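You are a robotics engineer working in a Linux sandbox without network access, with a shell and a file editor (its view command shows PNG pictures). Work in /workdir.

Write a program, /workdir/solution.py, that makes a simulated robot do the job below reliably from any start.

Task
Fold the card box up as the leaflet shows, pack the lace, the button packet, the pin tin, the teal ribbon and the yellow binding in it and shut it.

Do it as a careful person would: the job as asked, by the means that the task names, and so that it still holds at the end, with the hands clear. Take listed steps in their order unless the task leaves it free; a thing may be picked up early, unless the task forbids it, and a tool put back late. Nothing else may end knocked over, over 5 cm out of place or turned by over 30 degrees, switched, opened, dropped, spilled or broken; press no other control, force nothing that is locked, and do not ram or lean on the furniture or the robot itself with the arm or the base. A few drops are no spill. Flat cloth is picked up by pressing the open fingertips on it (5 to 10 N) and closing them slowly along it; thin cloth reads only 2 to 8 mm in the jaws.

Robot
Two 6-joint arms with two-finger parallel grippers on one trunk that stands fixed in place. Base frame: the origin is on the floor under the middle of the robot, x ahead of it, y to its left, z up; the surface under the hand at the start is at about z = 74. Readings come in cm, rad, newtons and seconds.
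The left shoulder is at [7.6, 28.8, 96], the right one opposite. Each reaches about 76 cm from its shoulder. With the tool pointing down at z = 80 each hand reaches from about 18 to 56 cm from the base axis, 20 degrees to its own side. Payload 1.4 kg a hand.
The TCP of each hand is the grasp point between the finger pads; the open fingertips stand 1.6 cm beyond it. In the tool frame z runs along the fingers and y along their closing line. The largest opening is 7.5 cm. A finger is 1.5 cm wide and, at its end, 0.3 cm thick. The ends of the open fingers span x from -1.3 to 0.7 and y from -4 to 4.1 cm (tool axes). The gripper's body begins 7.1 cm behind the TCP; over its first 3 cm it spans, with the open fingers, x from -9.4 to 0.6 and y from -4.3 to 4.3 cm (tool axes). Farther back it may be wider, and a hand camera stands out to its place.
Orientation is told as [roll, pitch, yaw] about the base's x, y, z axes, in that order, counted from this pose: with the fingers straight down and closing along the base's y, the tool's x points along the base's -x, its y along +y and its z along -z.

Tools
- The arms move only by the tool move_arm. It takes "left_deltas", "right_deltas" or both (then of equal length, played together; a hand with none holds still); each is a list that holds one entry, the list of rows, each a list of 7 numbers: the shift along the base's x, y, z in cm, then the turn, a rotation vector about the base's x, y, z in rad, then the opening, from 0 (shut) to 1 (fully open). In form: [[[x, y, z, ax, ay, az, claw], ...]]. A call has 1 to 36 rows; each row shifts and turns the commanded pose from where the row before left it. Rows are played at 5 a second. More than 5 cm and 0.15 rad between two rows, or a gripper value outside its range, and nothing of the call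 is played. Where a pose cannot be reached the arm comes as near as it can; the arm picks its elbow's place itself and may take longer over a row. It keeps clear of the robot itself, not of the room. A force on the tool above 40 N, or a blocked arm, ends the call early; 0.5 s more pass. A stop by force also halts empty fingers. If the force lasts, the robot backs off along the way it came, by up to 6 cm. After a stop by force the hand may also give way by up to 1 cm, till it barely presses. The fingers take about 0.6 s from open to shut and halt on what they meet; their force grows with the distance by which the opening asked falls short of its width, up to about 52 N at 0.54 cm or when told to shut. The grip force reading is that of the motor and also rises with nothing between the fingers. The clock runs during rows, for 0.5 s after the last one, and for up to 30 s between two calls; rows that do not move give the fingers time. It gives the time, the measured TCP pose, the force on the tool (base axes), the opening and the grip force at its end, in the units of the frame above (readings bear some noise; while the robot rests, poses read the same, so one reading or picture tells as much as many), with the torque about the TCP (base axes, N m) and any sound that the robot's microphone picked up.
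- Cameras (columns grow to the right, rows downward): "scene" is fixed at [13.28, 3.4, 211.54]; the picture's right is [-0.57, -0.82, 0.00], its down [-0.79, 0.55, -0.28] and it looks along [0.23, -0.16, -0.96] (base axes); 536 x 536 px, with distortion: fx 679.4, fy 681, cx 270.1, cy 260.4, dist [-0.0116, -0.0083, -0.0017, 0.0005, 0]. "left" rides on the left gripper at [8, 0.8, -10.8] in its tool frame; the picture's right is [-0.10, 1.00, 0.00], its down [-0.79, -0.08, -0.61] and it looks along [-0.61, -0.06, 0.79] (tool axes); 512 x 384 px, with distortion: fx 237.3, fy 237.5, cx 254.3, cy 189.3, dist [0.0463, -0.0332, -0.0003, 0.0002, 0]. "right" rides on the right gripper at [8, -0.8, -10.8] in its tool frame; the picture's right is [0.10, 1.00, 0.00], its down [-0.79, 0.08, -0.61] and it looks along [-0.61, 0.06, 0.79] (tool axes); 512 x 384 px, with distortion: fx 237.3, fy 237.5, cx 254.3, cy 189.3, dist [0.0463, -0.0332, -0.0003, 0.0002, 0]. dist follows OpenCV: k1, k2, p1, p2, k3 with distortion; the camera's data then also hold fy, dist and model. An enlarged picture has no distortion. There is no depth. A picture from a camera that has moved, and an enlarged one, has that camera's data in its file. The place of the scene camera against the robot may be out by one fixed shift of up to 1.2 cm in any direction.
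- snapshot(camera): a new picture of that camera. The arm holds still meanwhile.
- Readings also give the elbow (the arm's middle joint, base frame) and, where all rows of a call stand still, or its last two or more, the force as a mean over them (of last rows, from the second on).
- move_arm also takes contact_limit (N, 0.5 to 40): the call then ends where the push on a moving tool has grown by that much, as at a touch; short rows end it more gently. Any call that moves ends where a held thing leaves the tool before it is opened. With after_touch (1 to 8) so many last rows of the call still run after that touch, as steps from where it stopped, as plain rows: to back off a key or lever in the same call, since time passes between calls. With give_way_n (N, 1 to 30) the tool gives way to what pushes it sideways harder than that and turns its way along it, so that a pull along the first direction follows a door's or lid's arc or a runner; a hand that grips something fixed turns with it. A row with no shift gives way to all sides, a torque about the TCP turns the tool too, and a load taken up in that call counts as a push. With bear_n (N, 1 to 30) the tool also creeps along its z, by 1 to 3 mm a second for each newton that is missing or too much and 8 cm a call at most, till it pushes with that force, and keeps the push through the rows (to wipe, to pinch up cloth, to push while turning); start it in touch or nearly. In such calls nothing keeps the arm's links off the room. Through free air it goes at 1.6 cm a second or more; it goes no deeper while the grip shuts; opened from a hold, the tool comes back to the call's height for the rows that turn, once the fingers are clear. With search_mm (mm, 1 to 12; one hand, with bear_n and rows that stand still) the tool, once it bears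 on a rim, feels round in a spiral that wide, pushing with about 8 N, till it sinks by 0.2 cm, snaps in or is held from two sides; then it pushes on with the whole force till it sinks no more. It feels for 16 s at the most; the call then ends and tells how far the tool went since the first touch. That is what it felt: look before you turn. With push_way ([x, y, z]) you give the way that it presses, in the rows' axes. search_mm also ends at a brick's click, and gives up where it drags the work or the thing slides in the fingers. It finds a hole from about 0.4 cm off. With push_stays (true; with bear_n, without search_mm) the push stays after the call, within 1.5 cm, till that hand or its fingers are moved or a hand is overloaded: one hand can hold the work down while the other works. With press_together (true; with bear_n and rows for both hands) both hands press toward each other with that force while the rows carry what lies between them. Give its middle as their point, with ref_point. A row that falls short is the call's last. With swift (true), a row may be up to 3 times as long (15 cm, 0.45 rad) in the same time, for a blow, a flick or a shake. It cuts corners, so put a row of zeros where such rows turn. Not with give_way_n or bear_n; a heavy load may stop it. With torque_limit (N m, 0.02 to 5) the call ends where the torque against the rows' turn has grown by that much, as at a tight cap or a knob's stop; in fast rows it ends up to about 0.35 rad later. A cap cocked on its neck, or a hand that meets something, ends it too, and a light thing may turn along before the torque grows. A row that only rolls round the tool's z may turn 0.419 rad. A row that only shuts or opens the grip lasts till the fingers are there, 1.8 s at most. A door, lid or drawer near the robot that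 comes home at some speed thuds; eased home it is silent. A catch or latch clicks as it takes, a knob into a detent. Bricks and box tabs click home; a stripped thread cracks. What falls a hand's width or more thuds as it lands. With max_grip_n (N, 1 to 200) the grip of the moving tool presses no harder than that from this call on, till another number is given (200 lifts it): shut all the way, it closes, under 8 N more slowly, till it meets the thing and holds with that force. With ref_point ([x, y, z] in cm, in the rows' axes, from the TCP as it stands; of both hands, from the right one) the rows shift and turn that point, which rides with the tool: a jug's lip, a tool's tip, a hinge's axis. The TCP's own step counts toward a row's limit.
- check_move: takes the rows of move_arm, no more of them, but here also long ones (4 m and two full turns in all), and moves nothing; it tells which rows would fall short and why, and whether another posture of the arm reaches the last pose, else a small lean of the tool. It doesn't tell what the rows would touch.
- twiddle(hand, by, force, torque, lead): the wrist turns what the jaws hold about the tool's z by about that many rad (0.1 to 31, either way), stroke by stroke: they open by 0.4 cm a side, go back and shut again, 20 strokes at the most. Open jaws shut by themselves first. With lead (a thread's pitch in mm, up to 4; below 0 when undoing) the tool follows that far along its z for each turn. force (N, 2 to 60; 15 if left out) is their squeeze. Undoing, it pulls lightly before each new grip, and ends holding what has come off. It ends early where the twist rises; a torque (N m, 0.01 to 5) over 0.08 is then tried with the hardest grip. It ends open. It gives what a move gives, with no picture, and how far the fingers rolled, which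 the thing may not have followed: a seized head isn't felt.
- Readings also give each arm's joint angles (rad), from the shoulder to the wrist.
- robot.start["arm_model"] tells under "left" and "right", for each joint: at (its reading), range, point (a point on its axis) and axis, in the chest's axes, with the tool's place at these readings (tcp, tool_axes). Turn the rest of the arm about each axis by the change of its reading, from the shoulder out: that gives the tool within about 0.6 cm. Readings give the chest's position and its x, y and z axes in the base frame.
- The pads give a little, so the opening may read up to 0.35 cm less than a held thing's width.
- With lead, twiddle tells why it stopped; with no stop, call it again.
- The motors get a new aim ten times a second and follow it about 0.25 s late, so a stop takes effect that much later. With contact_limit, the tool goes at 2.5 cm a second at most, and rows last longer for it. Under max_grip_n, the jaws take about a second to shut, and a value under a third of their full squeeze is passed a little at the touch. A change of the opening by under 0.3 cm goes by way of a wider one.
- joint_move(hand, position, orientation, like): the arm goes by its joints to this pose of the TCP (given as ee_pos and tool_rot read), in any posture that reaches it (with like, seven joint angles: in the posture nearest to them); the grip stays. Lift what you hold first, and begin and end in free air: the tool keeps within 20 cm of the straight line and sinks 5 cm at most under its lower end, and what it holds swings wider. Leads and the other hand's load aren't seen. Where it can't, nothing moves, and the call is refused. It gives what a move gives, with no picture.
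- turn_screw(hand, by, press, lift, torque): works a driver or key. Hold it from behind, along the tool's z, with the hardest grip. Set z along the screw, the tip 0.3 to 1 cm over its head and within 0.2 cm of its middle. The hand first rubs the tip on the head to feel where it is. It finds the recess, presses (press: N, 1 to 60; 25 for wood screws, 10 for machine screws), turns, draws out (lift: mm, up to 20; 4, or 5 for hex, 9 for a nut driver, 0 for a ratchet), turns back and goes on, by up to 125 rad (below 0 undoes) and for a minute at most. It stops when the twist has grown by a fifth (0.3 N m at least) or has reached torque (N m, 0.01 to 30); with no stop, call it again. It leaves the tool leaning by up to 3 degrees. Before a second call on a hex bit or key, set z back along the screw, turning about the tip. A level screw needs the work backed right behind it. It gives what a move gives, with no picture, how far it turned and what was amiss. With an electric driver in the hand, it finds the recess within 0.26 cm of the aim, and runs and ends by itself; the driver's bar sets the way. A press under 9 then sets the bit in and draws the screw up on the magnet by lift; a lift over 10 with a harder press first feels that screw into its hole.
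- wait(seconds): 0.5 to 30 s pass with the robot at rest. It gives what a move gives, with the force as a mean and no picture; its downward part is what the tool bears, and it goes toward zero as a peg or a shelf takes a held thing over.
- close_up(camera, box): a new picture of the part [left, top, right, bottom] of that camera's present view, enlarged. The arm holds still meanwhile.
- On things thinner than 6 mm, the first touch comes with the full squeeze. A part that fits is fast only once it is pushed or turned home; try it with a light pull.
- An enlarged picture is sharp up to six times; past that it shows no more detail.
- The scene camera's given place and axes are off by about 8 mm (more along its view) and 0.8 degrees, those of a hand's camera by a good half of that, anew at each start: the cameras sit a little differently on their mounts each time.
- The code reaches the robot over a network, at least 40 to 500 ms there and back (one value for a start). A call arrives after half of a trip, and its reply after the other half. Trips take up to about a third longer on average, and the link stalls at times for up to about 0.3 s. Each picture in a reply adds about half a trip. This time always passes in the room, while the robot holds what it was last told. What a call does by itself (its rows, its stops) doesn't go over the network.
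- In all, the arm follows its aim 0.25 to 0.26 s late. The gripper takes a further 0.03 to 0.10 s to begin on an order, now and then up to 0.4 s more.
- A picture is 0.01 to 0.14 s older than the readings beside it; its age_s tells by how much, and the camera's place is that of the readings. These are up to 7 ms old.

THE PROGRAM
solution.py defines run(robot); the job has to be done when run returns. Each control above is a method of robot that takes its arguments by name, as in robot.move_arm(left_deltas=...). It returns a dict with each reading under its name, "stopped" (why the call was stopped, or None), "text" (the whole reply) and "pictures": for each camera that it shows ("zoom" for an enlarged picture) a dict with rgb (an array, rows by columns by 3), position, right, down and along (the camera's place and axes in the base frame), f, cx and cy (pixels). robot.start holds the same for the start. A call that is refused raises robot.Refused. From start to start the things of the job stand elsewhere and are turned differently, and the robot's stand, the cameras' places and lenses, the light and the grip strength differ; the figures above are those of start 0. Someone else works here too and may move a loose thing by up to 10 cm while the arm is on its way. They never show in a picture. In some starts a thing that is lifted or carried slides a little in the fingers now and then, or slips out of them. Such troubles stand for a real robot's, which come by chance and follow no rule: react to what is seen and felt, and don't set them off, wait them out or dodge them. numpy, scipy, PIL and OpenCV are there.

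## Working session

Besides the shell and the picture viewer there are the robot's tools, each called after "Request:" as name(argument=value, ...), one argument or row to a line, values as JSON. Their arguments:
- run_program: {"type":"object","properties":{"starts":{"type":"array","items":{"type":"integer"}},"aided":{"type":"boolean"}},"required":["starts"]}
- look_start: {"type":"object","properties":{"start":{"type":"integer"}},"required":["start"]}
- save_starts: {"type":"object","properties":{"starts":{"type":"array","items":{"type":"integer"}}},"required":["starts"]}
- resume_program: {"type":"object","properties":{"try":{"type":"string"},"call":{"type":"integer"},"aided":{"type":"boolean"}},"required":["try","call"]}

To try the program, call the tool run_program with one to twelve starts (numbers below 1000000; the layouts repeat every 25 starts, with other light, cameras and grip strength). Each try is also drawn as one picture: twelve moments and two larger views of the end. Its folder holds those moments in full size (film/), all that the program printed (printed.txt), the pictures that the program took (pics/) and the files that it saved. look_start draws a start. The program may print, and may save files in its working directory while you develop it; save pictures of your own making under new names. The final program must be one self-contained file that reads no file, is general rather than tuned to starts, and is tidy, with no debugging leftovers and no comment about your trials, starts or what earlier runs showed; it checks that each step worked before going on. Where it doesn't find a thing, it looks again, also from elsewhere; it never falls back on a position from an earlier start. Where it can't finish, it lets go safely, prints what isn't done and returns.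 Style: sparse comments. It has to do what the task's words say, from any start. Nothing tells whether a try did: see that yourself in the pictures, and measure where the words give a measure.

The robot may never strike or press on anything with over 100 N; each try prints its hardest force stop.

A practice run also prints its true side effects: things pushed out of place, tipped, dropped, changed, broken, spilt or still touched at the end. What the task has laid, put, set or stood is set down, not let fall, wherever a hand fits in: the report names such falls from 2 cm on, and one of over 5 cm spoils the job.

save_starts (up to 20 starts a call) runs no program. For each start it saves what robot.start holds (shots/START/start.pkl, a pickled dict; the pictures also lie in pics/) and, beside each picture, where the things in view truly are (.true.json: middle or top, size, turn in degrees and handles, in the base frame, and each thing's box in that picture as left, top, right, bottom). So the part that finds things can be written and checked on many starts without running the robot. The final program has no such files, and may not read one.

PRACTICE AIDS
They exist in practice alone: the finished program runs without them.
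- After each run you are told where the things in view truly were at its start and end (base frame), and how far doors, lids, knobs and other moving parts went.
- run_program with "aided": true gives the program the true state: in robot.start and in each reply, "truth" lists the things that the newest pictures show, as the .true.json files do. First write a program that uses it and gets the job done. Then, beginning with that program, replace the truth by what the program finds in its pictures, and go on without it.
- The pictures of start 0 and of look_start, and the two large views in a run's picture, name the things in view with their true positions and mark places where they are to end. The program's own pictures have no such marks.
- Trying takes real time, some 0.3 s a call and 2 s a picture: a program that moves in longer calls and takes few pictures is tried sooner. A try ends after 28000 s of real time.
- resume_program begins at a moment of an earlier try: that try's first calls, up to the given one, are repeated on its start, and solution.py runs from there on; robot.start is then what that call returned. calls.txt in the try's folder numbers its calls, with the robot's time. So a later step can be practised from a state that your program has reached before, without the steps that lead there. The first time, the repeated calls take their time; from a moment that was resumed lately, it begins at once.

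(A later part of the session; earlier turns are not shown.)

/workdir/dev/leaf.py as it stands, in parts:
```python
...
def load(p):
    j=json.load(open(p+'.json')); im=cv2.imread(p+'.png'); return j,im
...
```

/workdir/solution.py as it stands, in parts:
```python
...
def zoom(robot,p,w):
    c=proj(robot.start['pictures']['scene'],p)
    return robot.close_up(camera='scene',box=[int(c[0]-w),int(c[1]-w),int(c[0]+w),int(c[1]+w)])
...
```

```bash
cd /workdir; head -c 3500 runs/004_start11/printed.txt; ls runs/004_start11/pics; python3 - <<'EOF'
import cv2,glob,numpy as np
f=sorted(glob.glob('runs/004_start11/pics/*zoom.png'))
ims=[cv2.resize(cv2.imread(p),(500,500)) for p in f]
cv2.imwrite('/tmp/a.png',np.vstack([np.hstack(ims[0:4]),np.hstack(ims[4:8])]))
EOF
```

```text
/workdir/runs/004_start11 ['.link', 'solution.py', 'printed.txt', 'pics']
start 0.0 None [31.3, 11.4, 97.65] [-0.003, 0.0, -0.002] [0.2, -1.1, -0.1] | [27.68, -18.72, 102.24] [-0.003, 0.002, 0.0] [0.5, 0.3, 0.2] 7.48 ['scene', 'right', 'left']
L 2.6 None [31.39, 41.5, 97.73] [0.009, 0.002, 0.0] [1.0, -0.3, 0.7] | [27.68, -18.7, 102.24] [-0.003, 0.002, 0.0] [-0.6, 0.1, -0.6] 7.48 []
clock: 2.6
left_ee_pos: [31.39, 41.5, 97.73]
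left_tool_rot: [0.009, 0.002, 0.0]
left_wrist_force: [1.0, -0.3, 0.7]
left_ft_torque: [0.07, 0.03, 0.02]
left_gripper_width: 7.53
left_grip_force: 0.0
left_joint angles: [-0.365, 0.178, 0.0, 1.641, 1.321, 1.58, -0.365]
left_elbow: [12.16, 32.54, 121.91]
right_ee_pos: [27.68, -18.7, 102.24]
right_tool_rot: [-0.003, 0.002, 0.0]
right_wrist_force: [-0.6, 0.1, -0.6]
right_ft_torque: [0.02, 0.01, 0.02]
right_gripper_width: 7.48
right_grip_force: 0.1
right_joint angles: [0.41, 0.059, 0.0, 1.595, 1.489, 1.574, 0.41]
right_elbow: [9.22, -28.65, 122.54]
left joints allow a turn about the tool's z of: [1.745, -2.618]
chest position: [0.01, 0.0, 95.99]
chest axes: [[1.0, 0.0, 0.0], [0.0, 1.0, 0.0], [0.0, 0.0, 1.0]]
dict_keys(['stopped', 'text', 'clock', 'left_ee_pos', 'left_tool_rot', 'left_wrist_force', 'left_ft_torque', 'left_gripper_width', 'left_grip_force', 'left_joint angles', 'left_elbow', 'right_ee_pos', 'right_tool_rot', 'right_wrist_force', 'right_ft_torque', 'right_gripper_width', 'right_grip_force', 'right_joint angles', 'right_elbow', "left joints allow a turn about the tool's z of", 'chest position', 'chest axes', 'truth', 'pictures'])
0 3.6 None [31.41, 41.46, 97.73] [0.009, 0.002, 0.0] [-0.7, -0.9, -0.2] | [27.69, -18.72, 102.24] [-0.003, 0.002, 0.0] [0.3, -0.6, 0.1] 7.48 []
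0 4.7 None [31.41, 41.46, 97.73] [0.009, 0.002, 0.0] [-0.6, -0.8, 0.1] | [27.69, -18.72, 102.24] [-0.003, 0.002, 0.0] [-0.1, -0.2, -1.0] 7.48 []
0 5.7 None [31.42, 41.46, 97.73] [0.009, 0.002, 0.0] [-0.7, 0.2, -0.2] | [27.69, -18.72, 102.24] [-0.003, 0.002, 0.0] [0.3, 0.1, -0.5] 7.48 []
+10x 7.2 None [31.42, 41.46, 97.73] [0.007, 0.002, 0.0] [-1.8, 0.7, -1.1] | [34.68, -18.55, 102.09] [-0.004, -0.002, -0.002] [-0.8, -1.0, -0.9] 7.48 []
-10x 8.8 None [31.42, 41.46, 97.73] [0.007, 0.002, 0.0] [-0.3, -0.5, 0.1] | [24.85, -18.59, 102.21] [-0.004, 0.0, 0.0] [2.3, 0.6, 1.5] 7.48 []
+10x 10.4 None [31.42, 41.46, 97.74] [0.007, 0.002, 0.0] [0.1, -0.1, -0.8] | [34.58, -18.65, 101.95] [-0.004, -0.002, -0.002] [-3.6, -1.0, -2.5] 7.48 []
-.2z 11.3 None [31.42, 41.46, 97.74] [0.007, 0.002, 0.0] [0.2, 0.0, -0.7] | [34.66, -18.6, 101.87] [-0.004, -0.004, -0.002] [-1.2, -0.4, -0.1] 7.48 []
-.2z 12.1 None [31.42, 41.46, 97.74] [0.007, 0.002, 0.0] [-1.4, -0.2, 0.0] | [34.65, -18.61, 101.64] [-0.004, 0.0, 0.0] [0.5, 0.5, 0.2] 7.48 []
-.2z 12.9 None [31.42, 41.46, 97.74] [0.007, 0.0, 0.0] [-1.1, -0.1, -0.8] | [34.67, -18.62, 101.39] [-0.005, 0.001, 0.0] [0.9, 1.1, 0.9] 7.48 []
-.2z 13.8 None [31.43, 41.46, 97.74] [0.007, 0.0, 0.0] [-0.7, -0.2, -0.9] | [34.63, -18.68, 101.13] [-0.005, 0.003, 0.0] [0.2, 0.3, 0.1] 7.48 []
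+.2z 14.6 None [31.43, 41.46, 97.74] [0.007, 0.0, 0.0] [-0.8, 0.1, -1.1] | [34.56, -18.68, 101.2] [-0.007, 0.007, 0.0] [0.1, -0.3, 0.0] 7.48 []
+.2z 15.5 None [31.43, 41.46, 97.74] [0.007, 0.0, 0.0] [-0.5, -0.5, -0.1] | [34.56, -18.61, 101.55] [-0.005, 0.002, 0.002] [0.7, -0.5, 0.7] 7.48 []
+.2z 16.3 None [31.43, 41.46, 97.74] [0.007, 0.0, 0.0] [-0.7, -1.0, -0.3] | [34.68, -18.63, 101.89] [-0.004, -0.002, 0.0] [-1.3, -0.1, -0.1] 7.48 []
+.2z 17000_left.json
000_left.png
000_right.json
000_right.png
000_scene.json
000_scene.png
020_zoom.json
020_zoom.png
021_zoom.json
021_zoom.png
024_zoom.json
024_zoom.png
025_zoom.json
025_zoom.png
026_right.json
026_right.png
028_zoom.json
028_zoom.png
029_zoom.json
029_zoom.png
032_zoom.json
032_zoom.png
033_zoom.json
033_zoom.png
034_right.json
034_right.png
```

View /tmp/a.png

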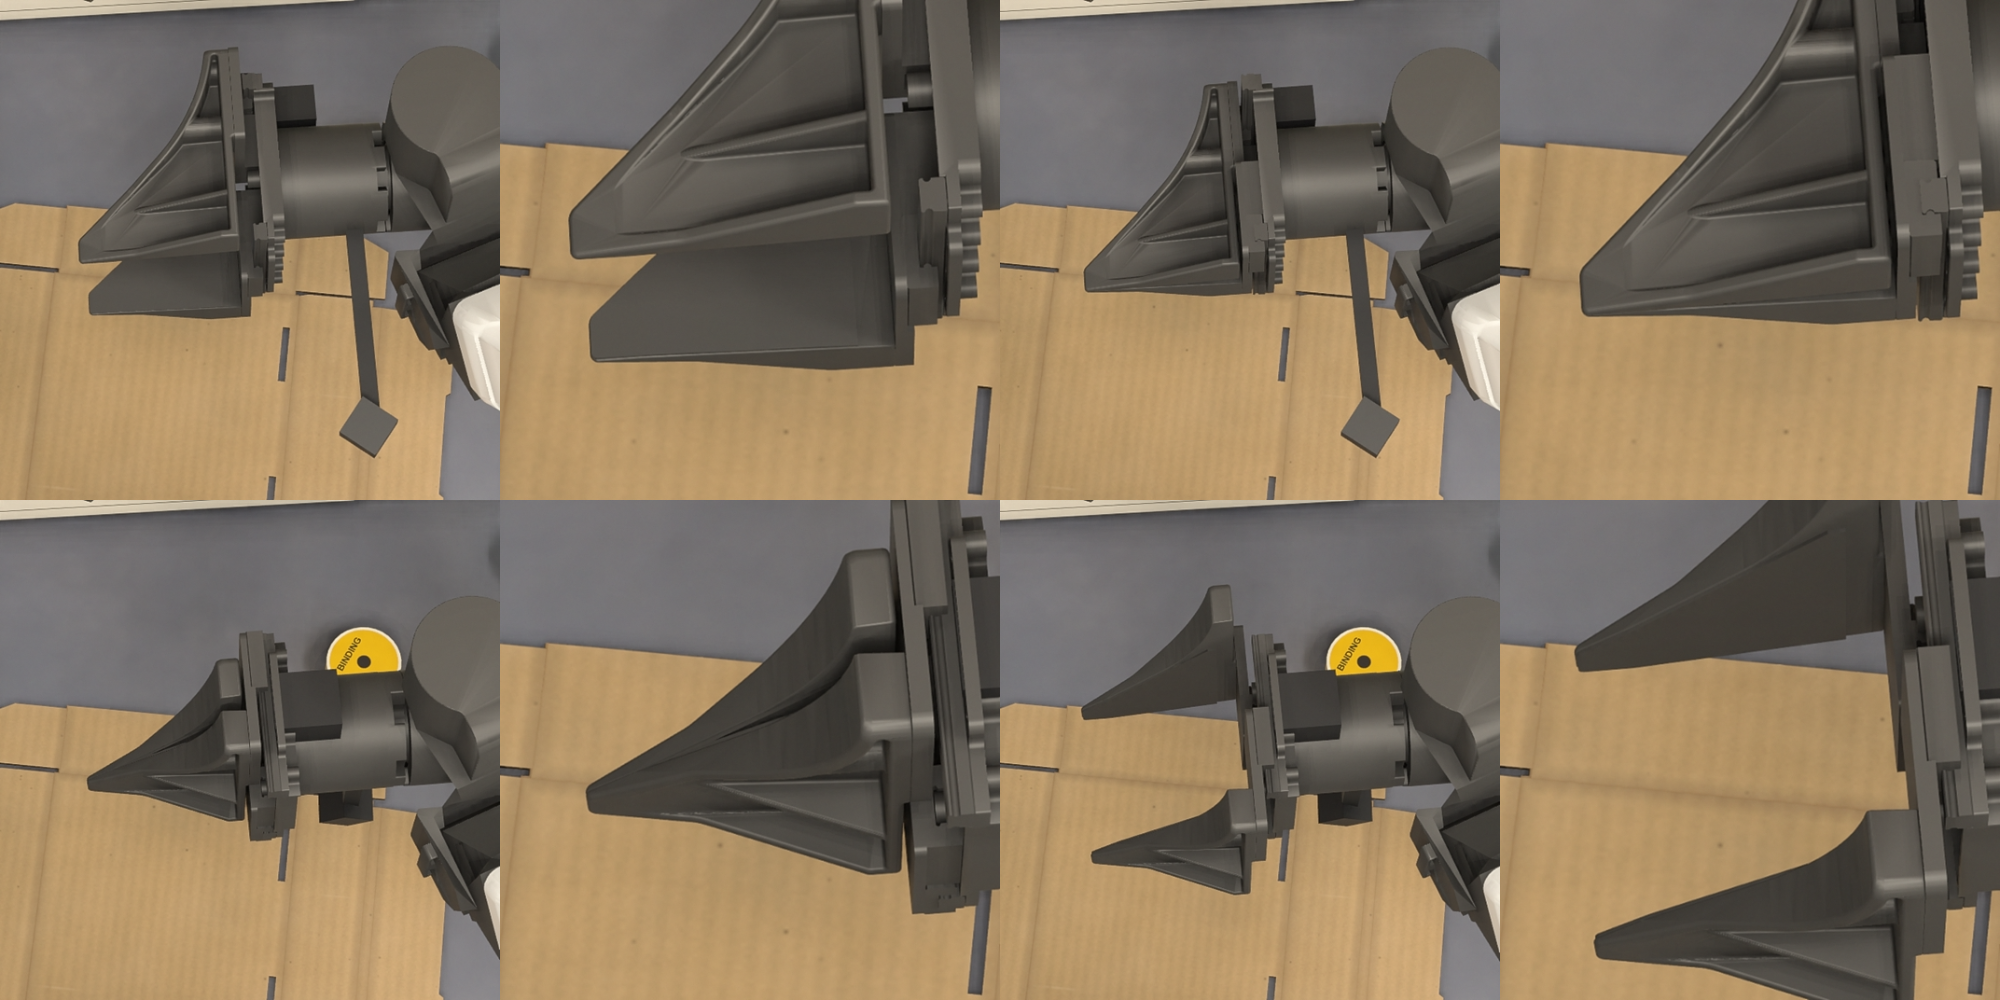

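```bash
cd /workdir; cat runs/004_start11/calls.txt | tr '\n' ';'; cat > solution.py <<'EOF'
import numpy as np, time, os
def show(tag,r):
    print(tag,r['clock'],r['stopped'],r['right_ee_pos'],r['right_tool_rot'],r['right_wrist_force'],r['right_joint angles'],[l for l in r['text'].split('\n') if not l.startswith(('clock','left_','right_','chest'))])
def run(robot):
    show('start',robot.start)
    for i in range(5):
        r=robot.move_arm(right_deltas=[[[2,0,0,0,0,0,1]]*1]); show('+2x',r)
    r=robot.move_arm(right_deltas=[[[-2,0,0,0,0,0,1]]*5]); show('-10x',r)
    r=robot.move_arm(right_deltas=[[[-2,0,0,0,0,0,1]]*5]); show('-10x',r)
    r=robot.move_arm(right_deltas=[[[2,0,0,0,0,0,1]]*5]); show('+10x',r)
    r=robot.move_arm(right_deltas=[[[2,0,0,0,0,0,1]]*5]); show('+10x',r)
    r=robot.move_arm(right_deltas=[[[0,-1,-2,0,0,0,1]]*5]); show('-10z',r)
    r=robot.move_arm(right_deltas=[[[0,-1,-2,0,0,0,1]]*5]); show('-10z',r)
    r=robot.move_arm(right_deltas=[[[0,0,0,0,0,0,0]]*5]); show('shut',r)
    r=robot.move_arm(right_deltas=[[[0,0,-1,0,0,0,0]]*10],contact_limit=3); show('touch',r)
    for i in range(5):
        r=robot.move_arm(right_deltas=[[[0,0,-0.2,0,0,0,0]]+[[0,0,0,0,0,0,0]]*2]); show('-.2',r)
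    for i in range(8):
        r=robot.move_arm(right_deltas=[[[0,0,0.2,0,0,0,0]]+[[0,0,0,0,0,0,0]]*2]); show('+.2',r)
    r=robot.move_arm(right_deltas=[[[0,0,0,0,0,0,0]]*10],bear_n=5,push_stays=True); show('bear',r)
    r=robot.wait(seconds=1); show('wait',r)
    r=robot.move_arm(right_deltas=[[[0,0,1,0,0,0,0]]*5]); show('+5',r)
EOF
```

```text
1 2.6 s move_arm;2 3.6 s move_arm;3 4.7 s move_arm;4 5.7 s move_arm;5 7.2 s move_arm;6 8.8 s move_arm;7 10.4 s move_arm;8 11.3 s move_arm;9 12.1 s move_arm;10 12.9 s move_arm;11 13.8 s move_arm;12 14.6 s move_arm;13 15.5 s move_arm;14 16.3 s move_arm;15 17.1 s move_arm;16 20.6 s move_arm;17 20.7 s close_up;18 20.9 s close_up;19 23.0 s move_arm;20 23.1 s close_up;21 23.3 s close_up;22 23.5 s snapshot;23 27.2 s move_arm;24 27.4 s close_up;25 27.6 s close_up;26 29.5 s move_arm;27 29.6 s close_up;28 29.8 s close_up;29 30.0 s snapshot;30 30.2 s check_move;
```

Request:
run_program(
  starts=[11],
  aided=true,
)

```text
start 11: the program ran to its end; ended at 42 s after 29 calls; force stops 0; side effects: none; picture: runs/005_start11/film.png
truly, at the start (base frame, cm): card box middle [42.6, -3.2, 74.1], turned -12.0 degrees; lace middle [34.0, 29.6, 74.9], turned 5.0 degrees; card box inside top [42.6, -3.0, 74.3], turned -12.0 degrees; button packet middle [60.7, 33.1, 74.9], turned 170.0 degrees; pin tin middle [45.1, -41.3, 74.9], turned -178.0 degrees; teal ribbon middle [64.5, -31.7, 74.9], turned -36.0 degrees; yellow binding middle [58.2, -18.4, 74.9], turned -37.0 degrees; card box left back ear middle [33.4, 9.5, 74.1], turned to 0.0 degrees (shut 90.0, open 0.0); card box left lid wing middle [36.5, 19.5, 74.1], turned to 0.0 degrees (shut 90.0, open 0.0); card box left side middle [31.3, -0.8, 74.1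], turned to 0.0 degrees (shut 90.0, open 0.0); card box back wall middle [44.7, 7.2, 74.1], turned to -0.0 degrees (shut 90.0, open 0.0); card box lid middle [46.8, 17.0, 74.1], turned to 0.0 degrees (shut 90.0, open 0.0); card box left front ear middle [29.1, -11.3, 74.1], turned to -0.0 degrees (shut 90.0, open 0.0); card box inner wall middle [39.3, -18.9, 74.1], turned to 0.0 degrees (shut 90.0, open 0.0); card box wall top middle [39.9, -16.2, 74.1], turned to -0.0 degrees (shut 90.0, open 0.0); card box front wall middle [40.4, -13.5, 74.1], turned to -0.0 degrees (shut 90.0, open 0.0)
truly, at the end (base frame, cm): card box middle [42.6, -3.2, 74.1], turned -12.0 degrees; lace middle [34.0, 29.6, 74.9], turned 5.0 degrees; card box inside top [42.6, -3.0, 74.3], turned -12.0 degrees; button packet middle [60.7, 33.1, 74.9], turned 170.0 degrees; pin tin middle [45.1, -41.3, 74.9], turned -178.0 degrees; teal ribbon middle [64.5, -31.7, 74.9], turned -36.0 degrees; yellow binding middle [58.2, -18.4, 74.9], turned -37.0 degrees; card box inner wall middle [39.3, -18.9, 74.1], turned to 0.0 degrees (shut 90.0, open 0.0); card box wall top middle [39.9, -16.2, 74.1], turned to -0.0 degrees (shut 90.0, open 0.0); card box front wall middle [40.4, -13.5, 74.1], turned to -0.0 degrees (shut 90.0, open 0.0); card box left front ear middle [29.1, -11.3, 74.1], turned to -0.0 degrees (shut 90.0, open 0.0); card box right front ear middle [51.7, -16.1, 74.1], turned to -0.0 degrees (shut 90.0, open 0.0); card box left back ear middle [33.4, 9.5, 74.1], turned to 0.0 degrees (shut 90.0, open 0.0); card box left lid wing middle [36.5, 19.5, 74.1], turned to 0.0 degrees (shut 90.0, open 0.0); card box left side middle [31.3, -0.8, 74.1], turned to 0.0 degrees (shut 90.0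, open 0.0); card box back wall middle [44.7, 7.2, 74.1], turned to -0.0 degrees (shut 90.0, open 0.0)
truly, parts that move: card box left back ear turns from 90 (shut) to 0 (open) degrees: 0 at the start, 0 to 0 on the way, 0 at the end; card box left lid wing turns from 90 (shut) to 0 (open) degrees: 0 at the start, 0 to 0 on the way, 0 at the end; card box left side turns from 90 (shut) to 0 (open) degrees: 0 at the start, 0 to 0 on the way, 0 at the end; card box back wall turns from 90 (shut) to 0 (open) degrees: -0 at the start, -0 to -0 on the way, -0 at the end; card box lid turns from 90 (shut) to 0 (open) degrees: 0 at the start, 0 to 0 on the way, 0 at the end; card box left front ear turns from 90 (shut) to 0 (open) degrees: -0 at the start, -0 to -0 on the way, -0 at the end; card box inner wall turns from 90 (shut) to 0 (open) degrees: 0 at the start, 0 to 0 on the way, 0 at the end; card box wall top turns from 90 (shut) to 0 (open) degrees: -0 at the start, -0 to -0 on the way, -0 at the end
[2.094, -2.094]"]
-.2 24.6 None [35.56, -28.75, 75.52] [-0.003, -0.009, -0.004] [-1.3, 0.2, 5.7] [0.038, 0.583, 0.0, 2.047, 0.503, 1.574, 0.042] ["right joints allow a turn about the tool's z of: [2.094, -2.094]"]
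-.2 25.9 None [35.56, -28.75, 75.51] [-0.003, -0.009, -0.004] [-0.6, 0.8, 7.1] [0.038, 0.585, 0.0, 2.047, 0.503, 1.574, 0.042] ["right joints allow a turn about the tool's z of: [2.094, -2.094]"]
+.2 27.1 None [35.56, -28.76, 75.52] [-0.001, -0.009, -0.004] [-1.8, -0.4, 4.9] [0.037, 0.585, 0.0, 2.047, 0.503, 1.574, 0.042] ["right joints allow a turn about the tool's z of: [2.094, -2.094]"]
+.2 28.3 None [35.56, -28.76, 75.53] [-0.001, -0.009, -0.004] [-1.7, 0.0, 4.6] [0.037, 0.583, 0.0, 2.047, 0.503, 1.574, 0.042] ["right joints allow a turn about the tool's z of: [2.094, -2.094]"]
+.2 29.6 None [35.56, -28.73, 75.54] [-0.001, -0.009, -0.004] [-1.2, 0.5, 2.8] [0.038, 0.583, 0.0, 2.046, 0.504, 1.574, 0.042] ["right joints allow a turn about the tool's z of: [2.094, -2.094]"]
+.2 30.8 None [35.56, -28.74, 75.55] [-0.001, -0.009, -0.004] [-0.9, -0.5, 1.5] [0.038, 0.583, 0.0, 2.046, 0.504, 1.574, 0.042] ["right joints allow a turn about the tool's z of: [2.094, -2.094]"]
+.2 32.0 None [35.55, -28.74, 75.56] [-0.001, -0.009, -0.004] [0.8, 0.0, -0.1] [0.038, 0.583, 0.0, 2.046, 0.504, 1.574, 0.042] ["right joints allow a turn about the tool's z of: [2.094, -2.094]"]
+.2 33.3 None [35.52, -28.74, 75.57] [-0.001, -0.007, -0.004] [0.7, 0.1, 0.8] [0.038, 0.583, 0.0, 2.046, 0.506, 1.574, 0.042] ["right joints allow a turn about the tool's z of: [2.094, -2.094]"]
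+.2 34.5 None [35.4, -28.76, 75.68] [-0.002, -0.003, -0.003] [0.1, -0.8, -0.4] [0.037, 0.579, 0.0, 2.046, 0.513, 1.574, 0.042] ["right joints allow a turn about the tool's z of: [2.094, -2.094]"]
+.2 35.7 None [35.49, -28.79, 75.89] [-0.002, -0.007, -0.004] [0.4, 0.4, -0.5] [0.037, 0.572, 0.0, 2.046, 0.517, 1.574, 0.042] ["right joints allow a turn about the tool's z of: [2.094, -2.094]"]
bear 38.4 None [35.67, -28.75, 75.53] [-0.002, -0.014, -0.004] [-1.4, 1.7, 6.2] [0.037, 0.583, 0.0, 2.046, 0.499, 1.574, 0.042] ["right joints allow a turn about the tool's z of: [2.094, -2.094]"]
wait 40.0 None [35.67, -28.73, 75.52] [-0.002, -0.014, -0.004] [-1.6, 0.0, 5.8] [0.037, 0.583, 0.0, 2.046, 0.499, 1.574, 0.042] []
+5 41.6 None [35.31, -28.74, 79.4] [-0.002, -0.002, -0.002] [0.5, -0.5, -1.9] [0.038, 0.48, 0.0, 2.018, 0.642, 1.574, 0.04] ["right joints allow a turn about the tool's z of: [2.094, -2.094]"]
```

```bash
cd /workdir; cat $(ls -d runs/* | tail -1)/printed.txt
```

```text
start 0.0 None [27.68, -18.72, 102.24] [-0.003, 0.002, 0.0] [0.5, 0.3, 0.2] [0.41, 0.059, 0.0, 1.595, 1.489, 1.574, 0.41] []
+2x 0.8 None [29.58, -18.61, 102.23] [-0.003, 0.0, 0.0] [-2.4, -1.0, -2.3] [0.387, 0.127, 0.0, 1.522, 1.494, 1.574, 0.387] ["right joints allow a turn about the tool's z of: [1.745, -2.618]"]
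+2x 1.6 None [31.63, -18.7, 102.23] [-0.003, 0.0, 0.0] [-3.7, 0.3, -2.3] [0.361, 0.201, 0.0, 1.436, 1.506, 1.574, 0.361] ["right joints allow a turn about the tool's z of: [1.745, -2.618]"]
+2x 2.5 None [33.67, -18.62, 102.24] [-0.003, -0.002, -0.002] [-2.3, -0.8, -2.6] [0.342, 0.279, 0.0, 1.337, 1.525, 1.574, 0.344] ["right joints allow a turn about the tool's z of: [1.745, -2.443]"]
+2x 3.3 None [34.68, -18.59, 102.11] [-0.003, -0.002, 0.0] [-1.2, -0.2, -1.5] [0.335, 0.318, 0.0, 1.292, 1.532, 1.574, 0.335] ['right hand out of reach, approached as far as the arm can: row 1 (row 1: joint 4 at its end (1 is at the shoulder); short by 1.1 cm and 0.0 rad)', "right joints allow a turn about the tool's z of: [1.745, -2.443]"]
+2x 4.2 None [35.55, -18.59, 102.03] [-0.003, -0.003, -0.002] [-2.5, -1.0, -1.2] [0.326, 0.351, 0.0, 1.25, 1.538, 1.576, 0.328] ['right hand out of reach, approached as far as the arm can: row 1 (row 1: joint 4 at its end (1 is at the shoulder); short by 1.1 cm and 0.0 rad)', "right joints allow a turn about the tool's z of: [1.745, -2.443]"]
-10x 5.8 None [25.66, -18.68, 102.07] [-0.002, -0.003, -0.002] [3.3, 0.9, 1.0] [0.442, -0.016, 0.0, 1.679, 1.477, 1.574, 0.443] ["right joints allow a turn about the tool's z of: [1.571, -2.618]"]
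-10x 7.4 None [15.64, -18.61, 101.82] [0.003, -0.003, -0.002] [0.9, 0.0, 0.7] [0.681, -0.34, 0.0, 1.951, 1.524, 1.571, 0.682] ["right joints allow a turn about the tool's z of: [0.175, -1.92]"]
+10x 9.1 None [25.27, -18.86, 101.87] [-0.002, -0.002, -0.003] [-3.3, -1.3, -2.1] [0.44, -0.031, 0.0, 1.703, 1.47, 1.574, 0.443] ["right joints allow a turn about the tool's z of: [1.571, -2.618]"]
+10x 10.7 None [35.45, -18.78, 101.82] [-0.002, -0.009, -0.003] [-2.7, -0.8, -2.8] [0.323, 0.339, 0.0, 1.274, 1.522, 1.576, 0.325] ["right joints allow a turn about the tool's z of: [1.745, -2.443]"]
-10z 12.3 None [35.65, -23.66, 91.88] [-0.005, -0.008, -0.003] [1.5, 0.5, 1.1] [0.187, 0.298, 0.0, 1.723, 1.112, 1.578, 0.19] ["right joints allow a turn about the tool's z of: [1.92, -2.269]"]
-10z 14.0 None [35.79, -28.75, 82.05] [-0.009, -0.01, -0.003] [0.1, -0.1, 1.0] [0.04, 0.426, 0.0, 1.969, 0.737, 1.58, 0.044] ["right joints allow a turn about the tool's z of: [2.094, -2.094]"]
shut 16.0 None [35.67, -28.73, 81.93] [-0.003, -0.009, -0.004] [-0.2, 0.7, 0.5] [0.038, 0.428, 0.0, 1.974, 0.731, 1.574, 0.042] ["right joints allow a turn about the tool's z of: [2.094, -2.094]"]
touch 19.7 stopped in row 8 (right hand): the force on the tool changed by as much as was asked; the commanded pose now lies on the row's line, as far along as the tool got [35.47, -28.77, 75.59] [-0.003, -0.005, -0.004] [0.3, 0.7, -0.3] [0.038, 0.581, 0.0, 2.047, 0.506, 1.574, 0.042] ["right joints allow a turn about the tool's z of: [2.094, -2.094]", "stopped in row 8 (right hand): the force on the tool changed by as much as was asked; the commanded pose now lies on the row's line, as far along as the tool got"]
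-.2 20.9 None [35.56, -28.75, 75.55] [-0.003, -0.009, -0.004] [-0.6, 0.2, 2.7] [0.038, 0.583, 0.0, 2.047, 0.503, 1.574, 0.042] ["right joints allow a turn about the tool's z of: [2.094, -2.094]"]
-.2 22.1 None [35.56, -28.74, 75.54] [-0.003, -0.009, -0.004] [-0.7, 0.1, 3.7] [0.038, 0.583, 0.0, 2.047, 0.503, 1.574, 0.042] ["right joints allow a turn about the tool's z of: [2.094, -2.094]"]
-.2 23.4 None [35.56, -28.74, 75.53] [-0.003, -0.009, -0.004] [-0.1, -0.8, 4.5] [0.038, 0.583, 0.0, 2.047, 0.503, 1.574, 0.042] ["right joints allow a turn about the tool's z of: [2.094, -2.094]"]
-.2 24.6 None [35.56, -28.75, 75.52] [-0.003, -0.009, -0.004] [-1.3, 0.2, 5.7] [0.038, 0.583, 0.0, 2.047, 0.503, 1.574, 0.042] ["right joints allow a turn about the tool's z of: [2.094, -2.094]"]
-.2 25.9 None [35.56, -28.75, 75.51] [-0.003, -0.009, -0.004] [-0.6, 0.8, 7.1] [0.038, 0.585, 0.0, 2.047, 0.503, 1.574, 0.042] ["right joints allow a turn about the tool's z of: [2.094, -2.094]"]
+.2 27.1 None [35.56, -28.76, 75.52] [-0.001, -0.009, -0.004] [-1.8, -0.4, 4.9] [0.037, 0.585, 0.0, 2.047, 0.503, 1.574, 0.042] ["right joints allow a turn about the tool's z of: [2.094, -2.094]"]
+.2 28.3 None [35.56, -28.76, 75.53] [-0.001, -0.009, -0.004] [-1.7, 0.0, 4.6] [0.037, 0.583, 0.0, 2.047, 0.503, 1.574, 0.042] ["right joints allow a turn about the tool's z of: [2.094, -2.094]"]
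+.2 29.6 None [35.56, -28.73, 75.54] [-0.001, -0.009, -0.004] [-1.2, 0.5, 2.8] [0.038, 0.583, 0.0, 2.046, 0.504, 1.574, 0.042] ["right joints allow a turn about the tool's z of: [2.094, -2.094]"]
+.2 30.8 None [35.56, -28.74, 75.55] [-0.001, -0.009, -0.004] [-0.9, -0.5, 1.5] [0.038, 0.583, 0.0, 2.046, 0.504, 1.574, 0.042] ["right joints allow a turn about the tool's z of: [2.094, -2.094]"]
+.2 32.0 None [35.55, -28.74, 75.56] [-0.001, -0.009, -0.004] [0.8, 0.0, -0.1] [0.038, 0.583, 0.0, 2.046, 0.504, 1.574, 0.042] ["right joints allow a turn about the tool's z of: [2.094, -2.094]"]
+.2 33.3 None [35.52, -28.74, 75.57] [-0.001, -0.007, -0.004] [0.7, 0.1, 0.8] [0.038, 0.583, 0.0, 2.046, 0.506, 1.574, 0.042] ["right joints allow a turn about the tool's z of: [2.094, -2.094]"]
+.2 34.5 None [35.4, -28.76, 75.68] [-0.002, -0.003, -0.003] [0.1, -0.8, -0.4] [0.037, 0.579, 0.0, 2.046, 0.513, 1.574, 0.042] ["right joints allow a turn about the tool's z of: [2.094, -2.094]"]
+.2 35.7 None [35.49, -28.79, 75.89] [-0.002, -0.007, -0.004] [0.4, 0.4, -0.5] [0.037, 0.572, 0.0, 2.046, 0.517, 1.574, 0.042] ["right joints allow a turn about the tool's z of: [2.094, -2.094]"]
bear 38.4 None [35.67, -28.75, 75.53] [-0.002, -0.014, -0.004] [-1.4, 1.7, 6.2] [0.037, 0.583, 0.0, 2.046, 0.499, 1.574, 0.042] ["right joints allow a turn about the tool's z of: [2.094, -2.094]"]
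wait 40.0 None [35.67, -28.73, 75.52] [-0.002, -0.014, -0.004] [-1.6, 0.0, 5.8] [0.037, 0.583, 0.0, 2.046, 0.499, 1.574, 0.042] []
+5 41.6 None [35.31, -28.74, 79.4] [-0.002, -0.002, -0.002] [0.5, -0.5, -1.9] [0.038, 0.48, 0.0, 2.018, 0.642, 1.574, 0.04] ["right joints allow a turn about the tool's z of: [2.094, -2.094]"]
```

```bash
cd /workdir; cat > dev/top.py <<'EOF'
import pickle, numpy as np, cv2
S=4
out=[]
for s in range(20):
    d=pickle.load(open(f'shots/{s}/start.pkl','rb')); j=d['pictures']['scene']
    y,x=np.meshgrid(np.arange(62,-62,-1/S),np.arange(95,5,-1/S))
    P=np.dstack([x,y,0*x+74])-j['position']
    z=P@j['along']; a=(P@j['right'])/z; b=(P@j['down'])/z
    o=cv2.remap(j['rgb'][...,::-1].copy(),(j['f']*a+j['cx']).astype('f'),(j['fy']*b+j['cy']).astype('f'),cv2.INTER_LINEAR)
    for g in range(10,95,10): cv2.line(o,(0,(95-g)*S),(25,(95-g)*S),(0,255,255)); cv2.putText(o,str(g),(26,(95-g)*S+4),0,.35,(0,255,255))
    for g in range(10,95,10): cv2.circle(o,(62*S,(95-g)*S),1,(0,0,255),-1)
    for sg in (1,-1): cv2.circle(o,((62-sg*30)*S,(95-6)*S),int(53.4*S),(0,255,0),1)
    cv2.putText(o,str(s),(440,25),0,.8,(0,0,255),2)
    out.append(o)
cv2.imwrite('/tmp/a.png',np.vstack([np.hstack(out[i*4:i*4+4]) for i in range(5)]))
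EOF
python3 dev/top.py
```

```text
(no output)
```

View /tmp/a.png

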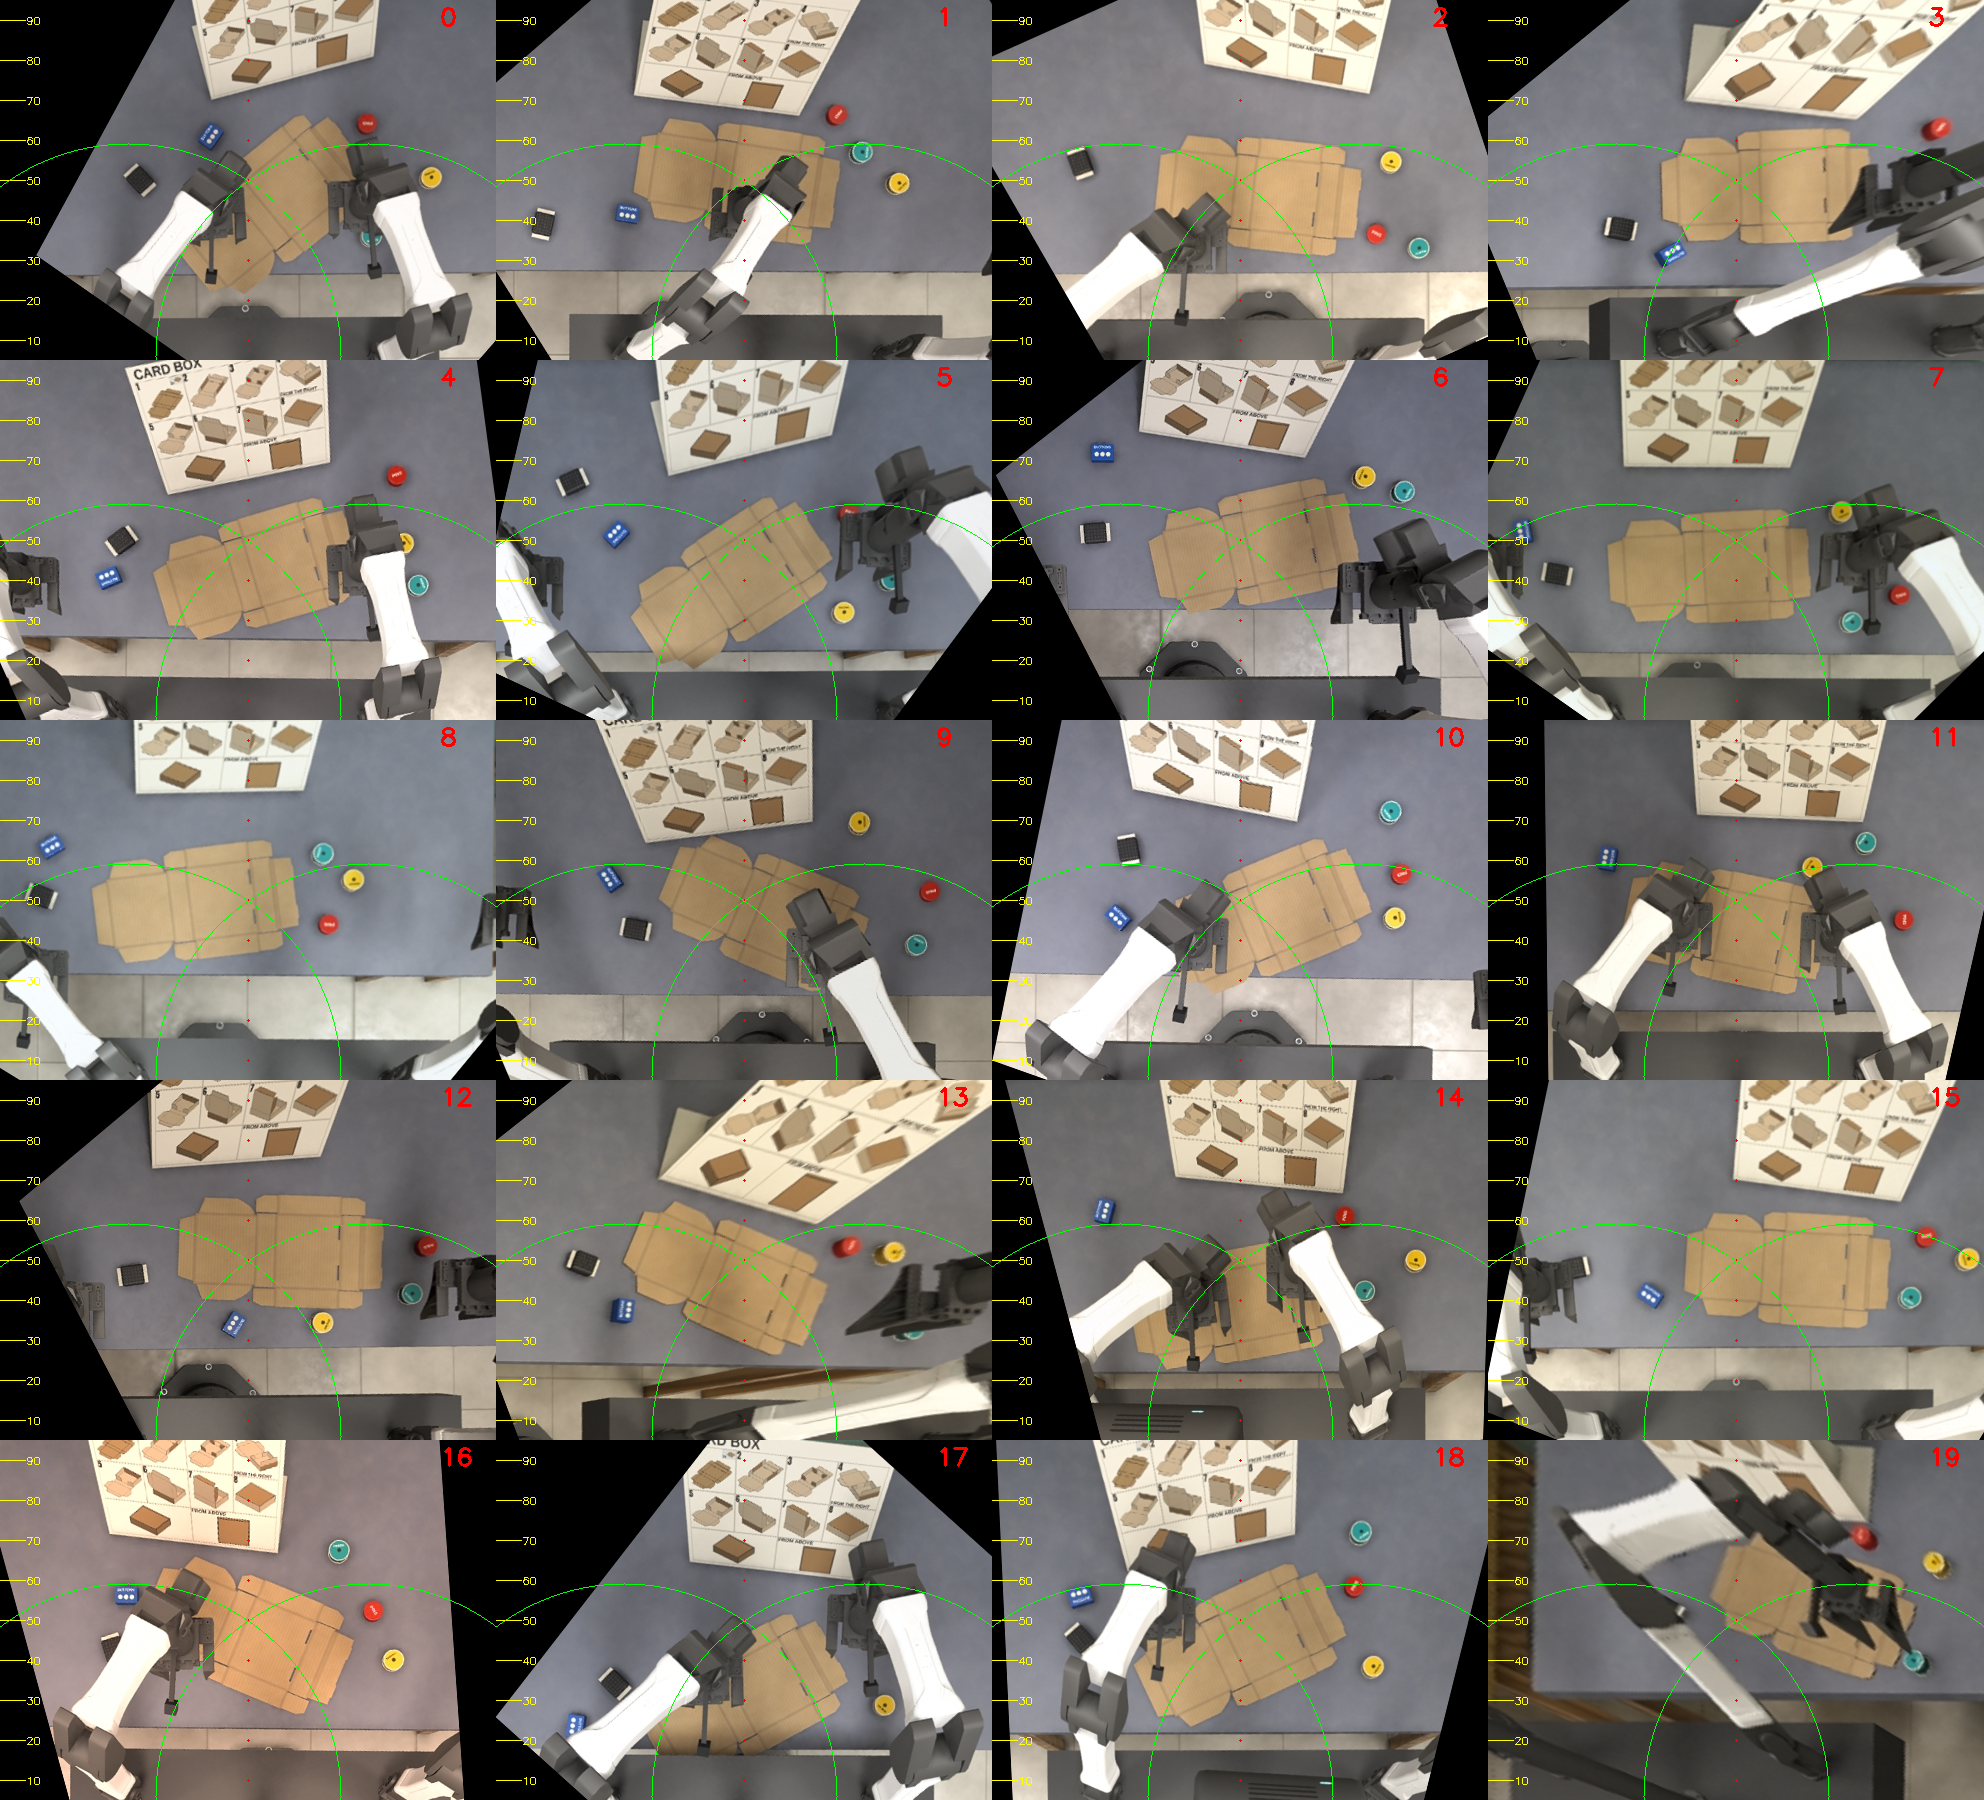

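```bash
cd /workdir; cat > dev/x_core.py <<'EOF'
import numpy as np
import cv2
from scipy.spatial.transform import Rotation as Rot

HANDS = ('left', 'right')
DOWN = np.diag([-1.0, 1.0, -1.0])
Z = np.array([0.0, 0.0, 1.0])
rad = np.radians

def unit(v):
    v = np.asarray(v, float)
    return v / np.linalg.norm(v)

def rot(v):
    return cv2.Rodrigues(np.asarray(v, float))[0]

def rotvec(R):
    return Rot.from_matrix(R).as_rotvec()

def rz(deg):
    return rot(Z * rad(deg))

def attitude(cam, lean=0.0, toward=0.0):
    """Tool axes: camera side at azimuth cam, then the fingers swung by lean toward that azimuth."""
    t = rz(toward)[:, 0]
    return rot(np.cross(t, Z) * rad(lean)) @ rz(cam - 180) @ DOWN

class Chain:
    def __init__(self, model, origin):
        self.live = [0, 1, 3, 4, 5, 6]
        self.at = np.array(model['at'])[self.live]
        self.lim = np.array(model['range'])[self.live]
        self.point = np.array(model['point'])[self.live] + origin
        self.axis = np.array([unit(model['axis'][i]) for i in self.live])
        self.tcp = np.array(model['tcp']) + origin
        self.axes = Rot.from_matrix(np.array(model['tool_axes']).T).as_matrix()

    def forward(self, q):
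        R, t = np.eye(3), np.zeros(3)
        pts, axs = [], []
        for p, a, d in zip(self.point, self.axis, q - self.at):
            pts.append(R @ p + t)
            axs.append(R @ a)
            S = rot(a * d)
            t = t + R @ (p - S @ p)
            R = R @ S
        return R @ self.tcp + t, R @ self.axes, np.array(pts), np.array(axs)

    def solve(self, p, R, q):
        q = np.array(q, float)
        for _ in range(40):
            p1, R1, pts, axs = self.forward(q)
            e = np.r_[p - p1, 20 * cv2.Rodrigues(R @ R1.T)[0].ravel()]
            if e @ e < 1e-4:
                break
            J = np.vstack([np.cross(axs, p1 - pts).T, 20 * axs.T])
            d = np.linalg.solve(J.T @ J + 0.5 * np.eye(6), J.T @ e)
            q += d * min(1, 0.4 / np.abs(d).max())
            q[2] = max(q[2], 0.2)
        return q, np.linalg.norm(e)

    def margin(self, q):
        return np.minimum(q - self.lim[:, 0], self.lim[:, 1] - q)

class Rig:
    def __init__(self, robot):
        self.robot = robot
        self.last = robot.start
        o = np.array(robot.start['chest position'])
        self.chain = {h: Chain(robot.start['arm_model'][h], o) for h in HANDS}
        self.cmd = {h: (*self.pose(h), 1.0) for h in HANDS}

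    def pose(self, h):
        r = self.last
        return np.array(r[h + '_ee_pos']), Rot.from_euler('xyz', r[h + '_tool_rot']).as_matrix() @ DOWN

    def force(self, h):
        return np.array(self.last[h + '_wrist_force'])

    def line(self, a, b, n):
        w = rotvec(b[1] @ a[1].T)
        return [(a[0] + (b[0] - a[0]) * t, rot(w * t) @ a[1], a[2] + (b[2] - a[2]) * t) for t in np.arange(1, n + 1) / n]

    def go(self, step=2.0, turn=0.12, hold=0, **kw):
        ways = {h: kw.pop(h) for h in HANDS if h in kw}
        ways = {h: w if isinstance(w, list) else [w] for h, w in ways.items()}
        n = max(map(len, ways.values()))
        rows = {h: [] for h in ways}
        at = dict(self.cmd)
        for i in range(n):
            to = {h: w[min(i, len(w) - 1)] for h, w in ways.items()}
            k = max(max(np.linalg.norm(to[h][0] - at[h][0]) / step, np.linalg.norm(rotvec(to[h][1] @ at[h][1].T)) / turn) for h in to)
            for h in to:
                rows[h] += self.line(at[h], to[h], max(1, int(np.ceil(k - 1e-6))))
                at[h] = to[h]
        for h in rows:
            rows[h] += [at[h]] * hold
        return self.play(rows, **kw)

    def play(self, rows, **kw):
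        n = max(map(len, rows.values()))
        for i in range(0, n, 36):
            args = {}
            for h in rows:
                out = []
                for b in rows[h][i:i + 36]:
                    a = self.cmd[h]
                    out.append([*map(float, b[0] - a[0]), *map(float, rotvec(b[1] @ a[1].T)), float(np.clip(b[2], 0, 1))])
                    self.cmd[h] = b
                args[h + '_deltas'] = [out]
            r = self.last = self.robot.move_arm(**args, **kw)
            notes = [l for l in r['text'].split('\n') if not l.startswith(('clock', 'left_', 'right_', 'chest')) and 'allow a turn' not in l]
            if notes:
                log('NOTE', notes)
            if r['stopped'] or 'as far as' in r['text']:
                for h in rows:
                    self.cmd[h] = (*self.pose(h), self.cmd[h][2])
                return False
        return True

def log(*a):
    with open('log.txt', 'a') as f:
        print(*a, file=f)
EOF
cat > dev/x_dev.py <<'EOF'
np.set_printoptions(precision=2, suppress=True, linewidth=200)
SHORT={'left side':'Ls','right side':'Rs','left front ear':'LF','right front ear':'RF','left back ear':'LB','right back ear':'RB','front wall':'F','wall top':'T','inner wall':'I','back wall':'B','lid':'Lid','left lid wing':'Lw','right lid wing':'Rw','lid flap':'Fl'}
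def proj0(pic,p):
    d=np.array(p)-pic['position']; z=d@pic['along']
    return np.array([pic['f']*(d@pic['right'])/z+pic['cx'],pic['f']*(d@pic['down'])/z+pic['cy']])
class Box:
    def __init__(s,truth):
        b=[t for t in truth if t['name']=='card box'][0]
        s.o=np.array([b['centre'][0],b['centre'][1],74.0]); s.yaw=b['yaw']; s.R=rz(s.yaw)
    def pose(s,uvz,R,g=0.0,tip=(0,0,1.6)):
        R=s.R@R
        return (s.o+s.R@np.array(uvz,float)-R@np.array(tip,float),R,g)
    def local(s,rig,h,tip=(0,0,1.6)):
        p,R=rig.pose(h); return s.R.T@(p+R@np.array(tip)-s.o)
def state(rig,box,tag,pic=None,r=None):
    r=r or rig.last
    if pic is not None:
        sc=SCENE[0]; c=proj0(sc,box.o+box.R@np.array(pic[:3])); w=pic[3]*sc['f']/np.linalg.norm(box.o-sc['position'])
        r=rig.robot.close_up(camera='scene',box=[int(c[0]-w),int(c[1]-w),int(c[0]+w),int(c[1]+w)])
    t={x['name']:x for x in r.get('truth',[])}
    a=' '.join('%s%.0f'%(v,t['card box '+k]['now']) for k,v in SHORT.items() if 'card box '+k in t and abs(t['card box '+k]['now'])>0.5)
    b=t.get('card box',{})
    log(tag,'t%.0f'%rig.last['clock'],'|',a,'| box',b.get('centre'),b.get('yaw'),b.get('tilt'),'| L',box.local(rig,'left'),rig.force('left'),'R',box.local(rig,'right'),rig.force('right'))
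    return t
SCENE=[None]
EOF
cat > dev/mk.sh <<'EOF'
#!/bin/bash
cd /workdir; cat dev/x_core.py dev/x_dev.py "$@" > solution.py
EOF
chmod +x dev/mk.sh
cat > dev/sheet.py <<'EOF'
import sys,glob,cv2,numpy as np,os
run=sorted(glob.glob('/workdir/runs/*'))[-1] if len(sys.argv)<2 or sys.argv[1]=='-' else glob.glob('/workdir/runs/%s*'%sys.argv[1])[0]
pat=sys.argv[2] if len(sys.argv)>2 else 'zoom'
cols=int(sys.argv[3]) if len(sys.argv)>3 else 4
sz=int(sys.argv[4]) if len(sys.argv)>4 else 400
f=[p for p in sorted(glob.glob(run+'/pics/*.png')) if any(k in os.path.basename(p) for k in pat.split(',')) and not os.path.basename(p).startswith('000')]
if len(sys.argv)>5: f=eval('f[%s]'%sys.argv[5])
ims=[]
for p in f:
    im=cv2.imread(p); k=sz/max(im.shape[:2]); im=cv2.resize(im,None,fx=k,fy=k,interpolation=cv2.INTER_AREA)
    o=np.zeros((sz,sz,3),np.uint8); o[:im.shape[0],:im.shape[1]]=im[:sz,:sz]
    cv2.putText(o,os.path.basename(p)[:-4],(3,14),0,.5,(0,255,255),1); ims.append(o)
while len(ims)%cols: ims.append(np.zeros((sz,sz,3),np.uint8))
cv2.imwrite('/tmp/a.png',np.vstack([np.hstack(ims[i:i+cols]) for i in range(0,len(ims),cols)]))
print(run,len(f))
EOF
cat > dev/e1.py <<'EOF'
def run(robot):
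    SCENE[0]=robot.start['pictures']['scene']
    rig=Rig(robot); box=Box(robot.start['truth'])
    RL=attitude(90,25,-90); RR=attitude(270,20,20)
    rig.go(left=box.pose((2,5,12),RL),right=box.pose((-15.5,-4,12),RR),step=3)
    rig.go(left=box.pose((2,5,2),RL),right=box.pose((-15.5,-4,2),RR))
    state(rig,box,'over',(-8,0,0,16))
    rig.go(left=box.pose((2,5,-1.5),RL),step=.5); state(rig,box,'hold')
    rig.go(right=box.pose((-15.2,-4,0),RR),step=.5); state(rig,box,'down',(-12,-3,0,8))
    rig.go(right=box.pose((-13.6,-4,0),RR),step=.4); state(rig,box,'in',(-12,-3,0,8))
    def arc(a,r,d=0.3): 
        return box.pose((-9.15-r*np.cos(rad(a))-d,-4,r*np.sin(rad(a))),RR)
    for a in (10,20,30):
        rig.go(right=arc(a,4.15),step=.4); state(rig,box,'arc%d'%a,(-12,-3,0,8))
    rig.go(right=box.pose((-16,-4,2),RR),step=.5); state(rig,box,'off',(-12,-3,0,8))
    rig.go(right=box.pose((-16,-4,0.2),RR),step=.5)
    rig.go(right=box.pose((-13.5,-4,0.2),RR),step=.5); state(rig,box,'under')
    for top in (60,90,110,130,150):
        rig.go(right=[arc(a,3.8) for a in range(10,top+1,10)],step=1); state(rig,box,'arc%d'%top,(-12,-3,0,8))
        rig.go(right=[arc(a,3.8) for a in range(top,9,-10)],step=1); state(rig,box,'back')
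        rig.last=robot.wait(seconds=5); state(rig,box,'wait')
    rig.last=robot.wait(seconds=30); state(rig,box,'wait',(-12,-3,0,8))
    rig.last=robot.wait(seconds=30); state(rig,box,'wait',(-12,-3,0,8))
EOF
dev/mk.sh dev/e1.py
```

```text
(no output)
```

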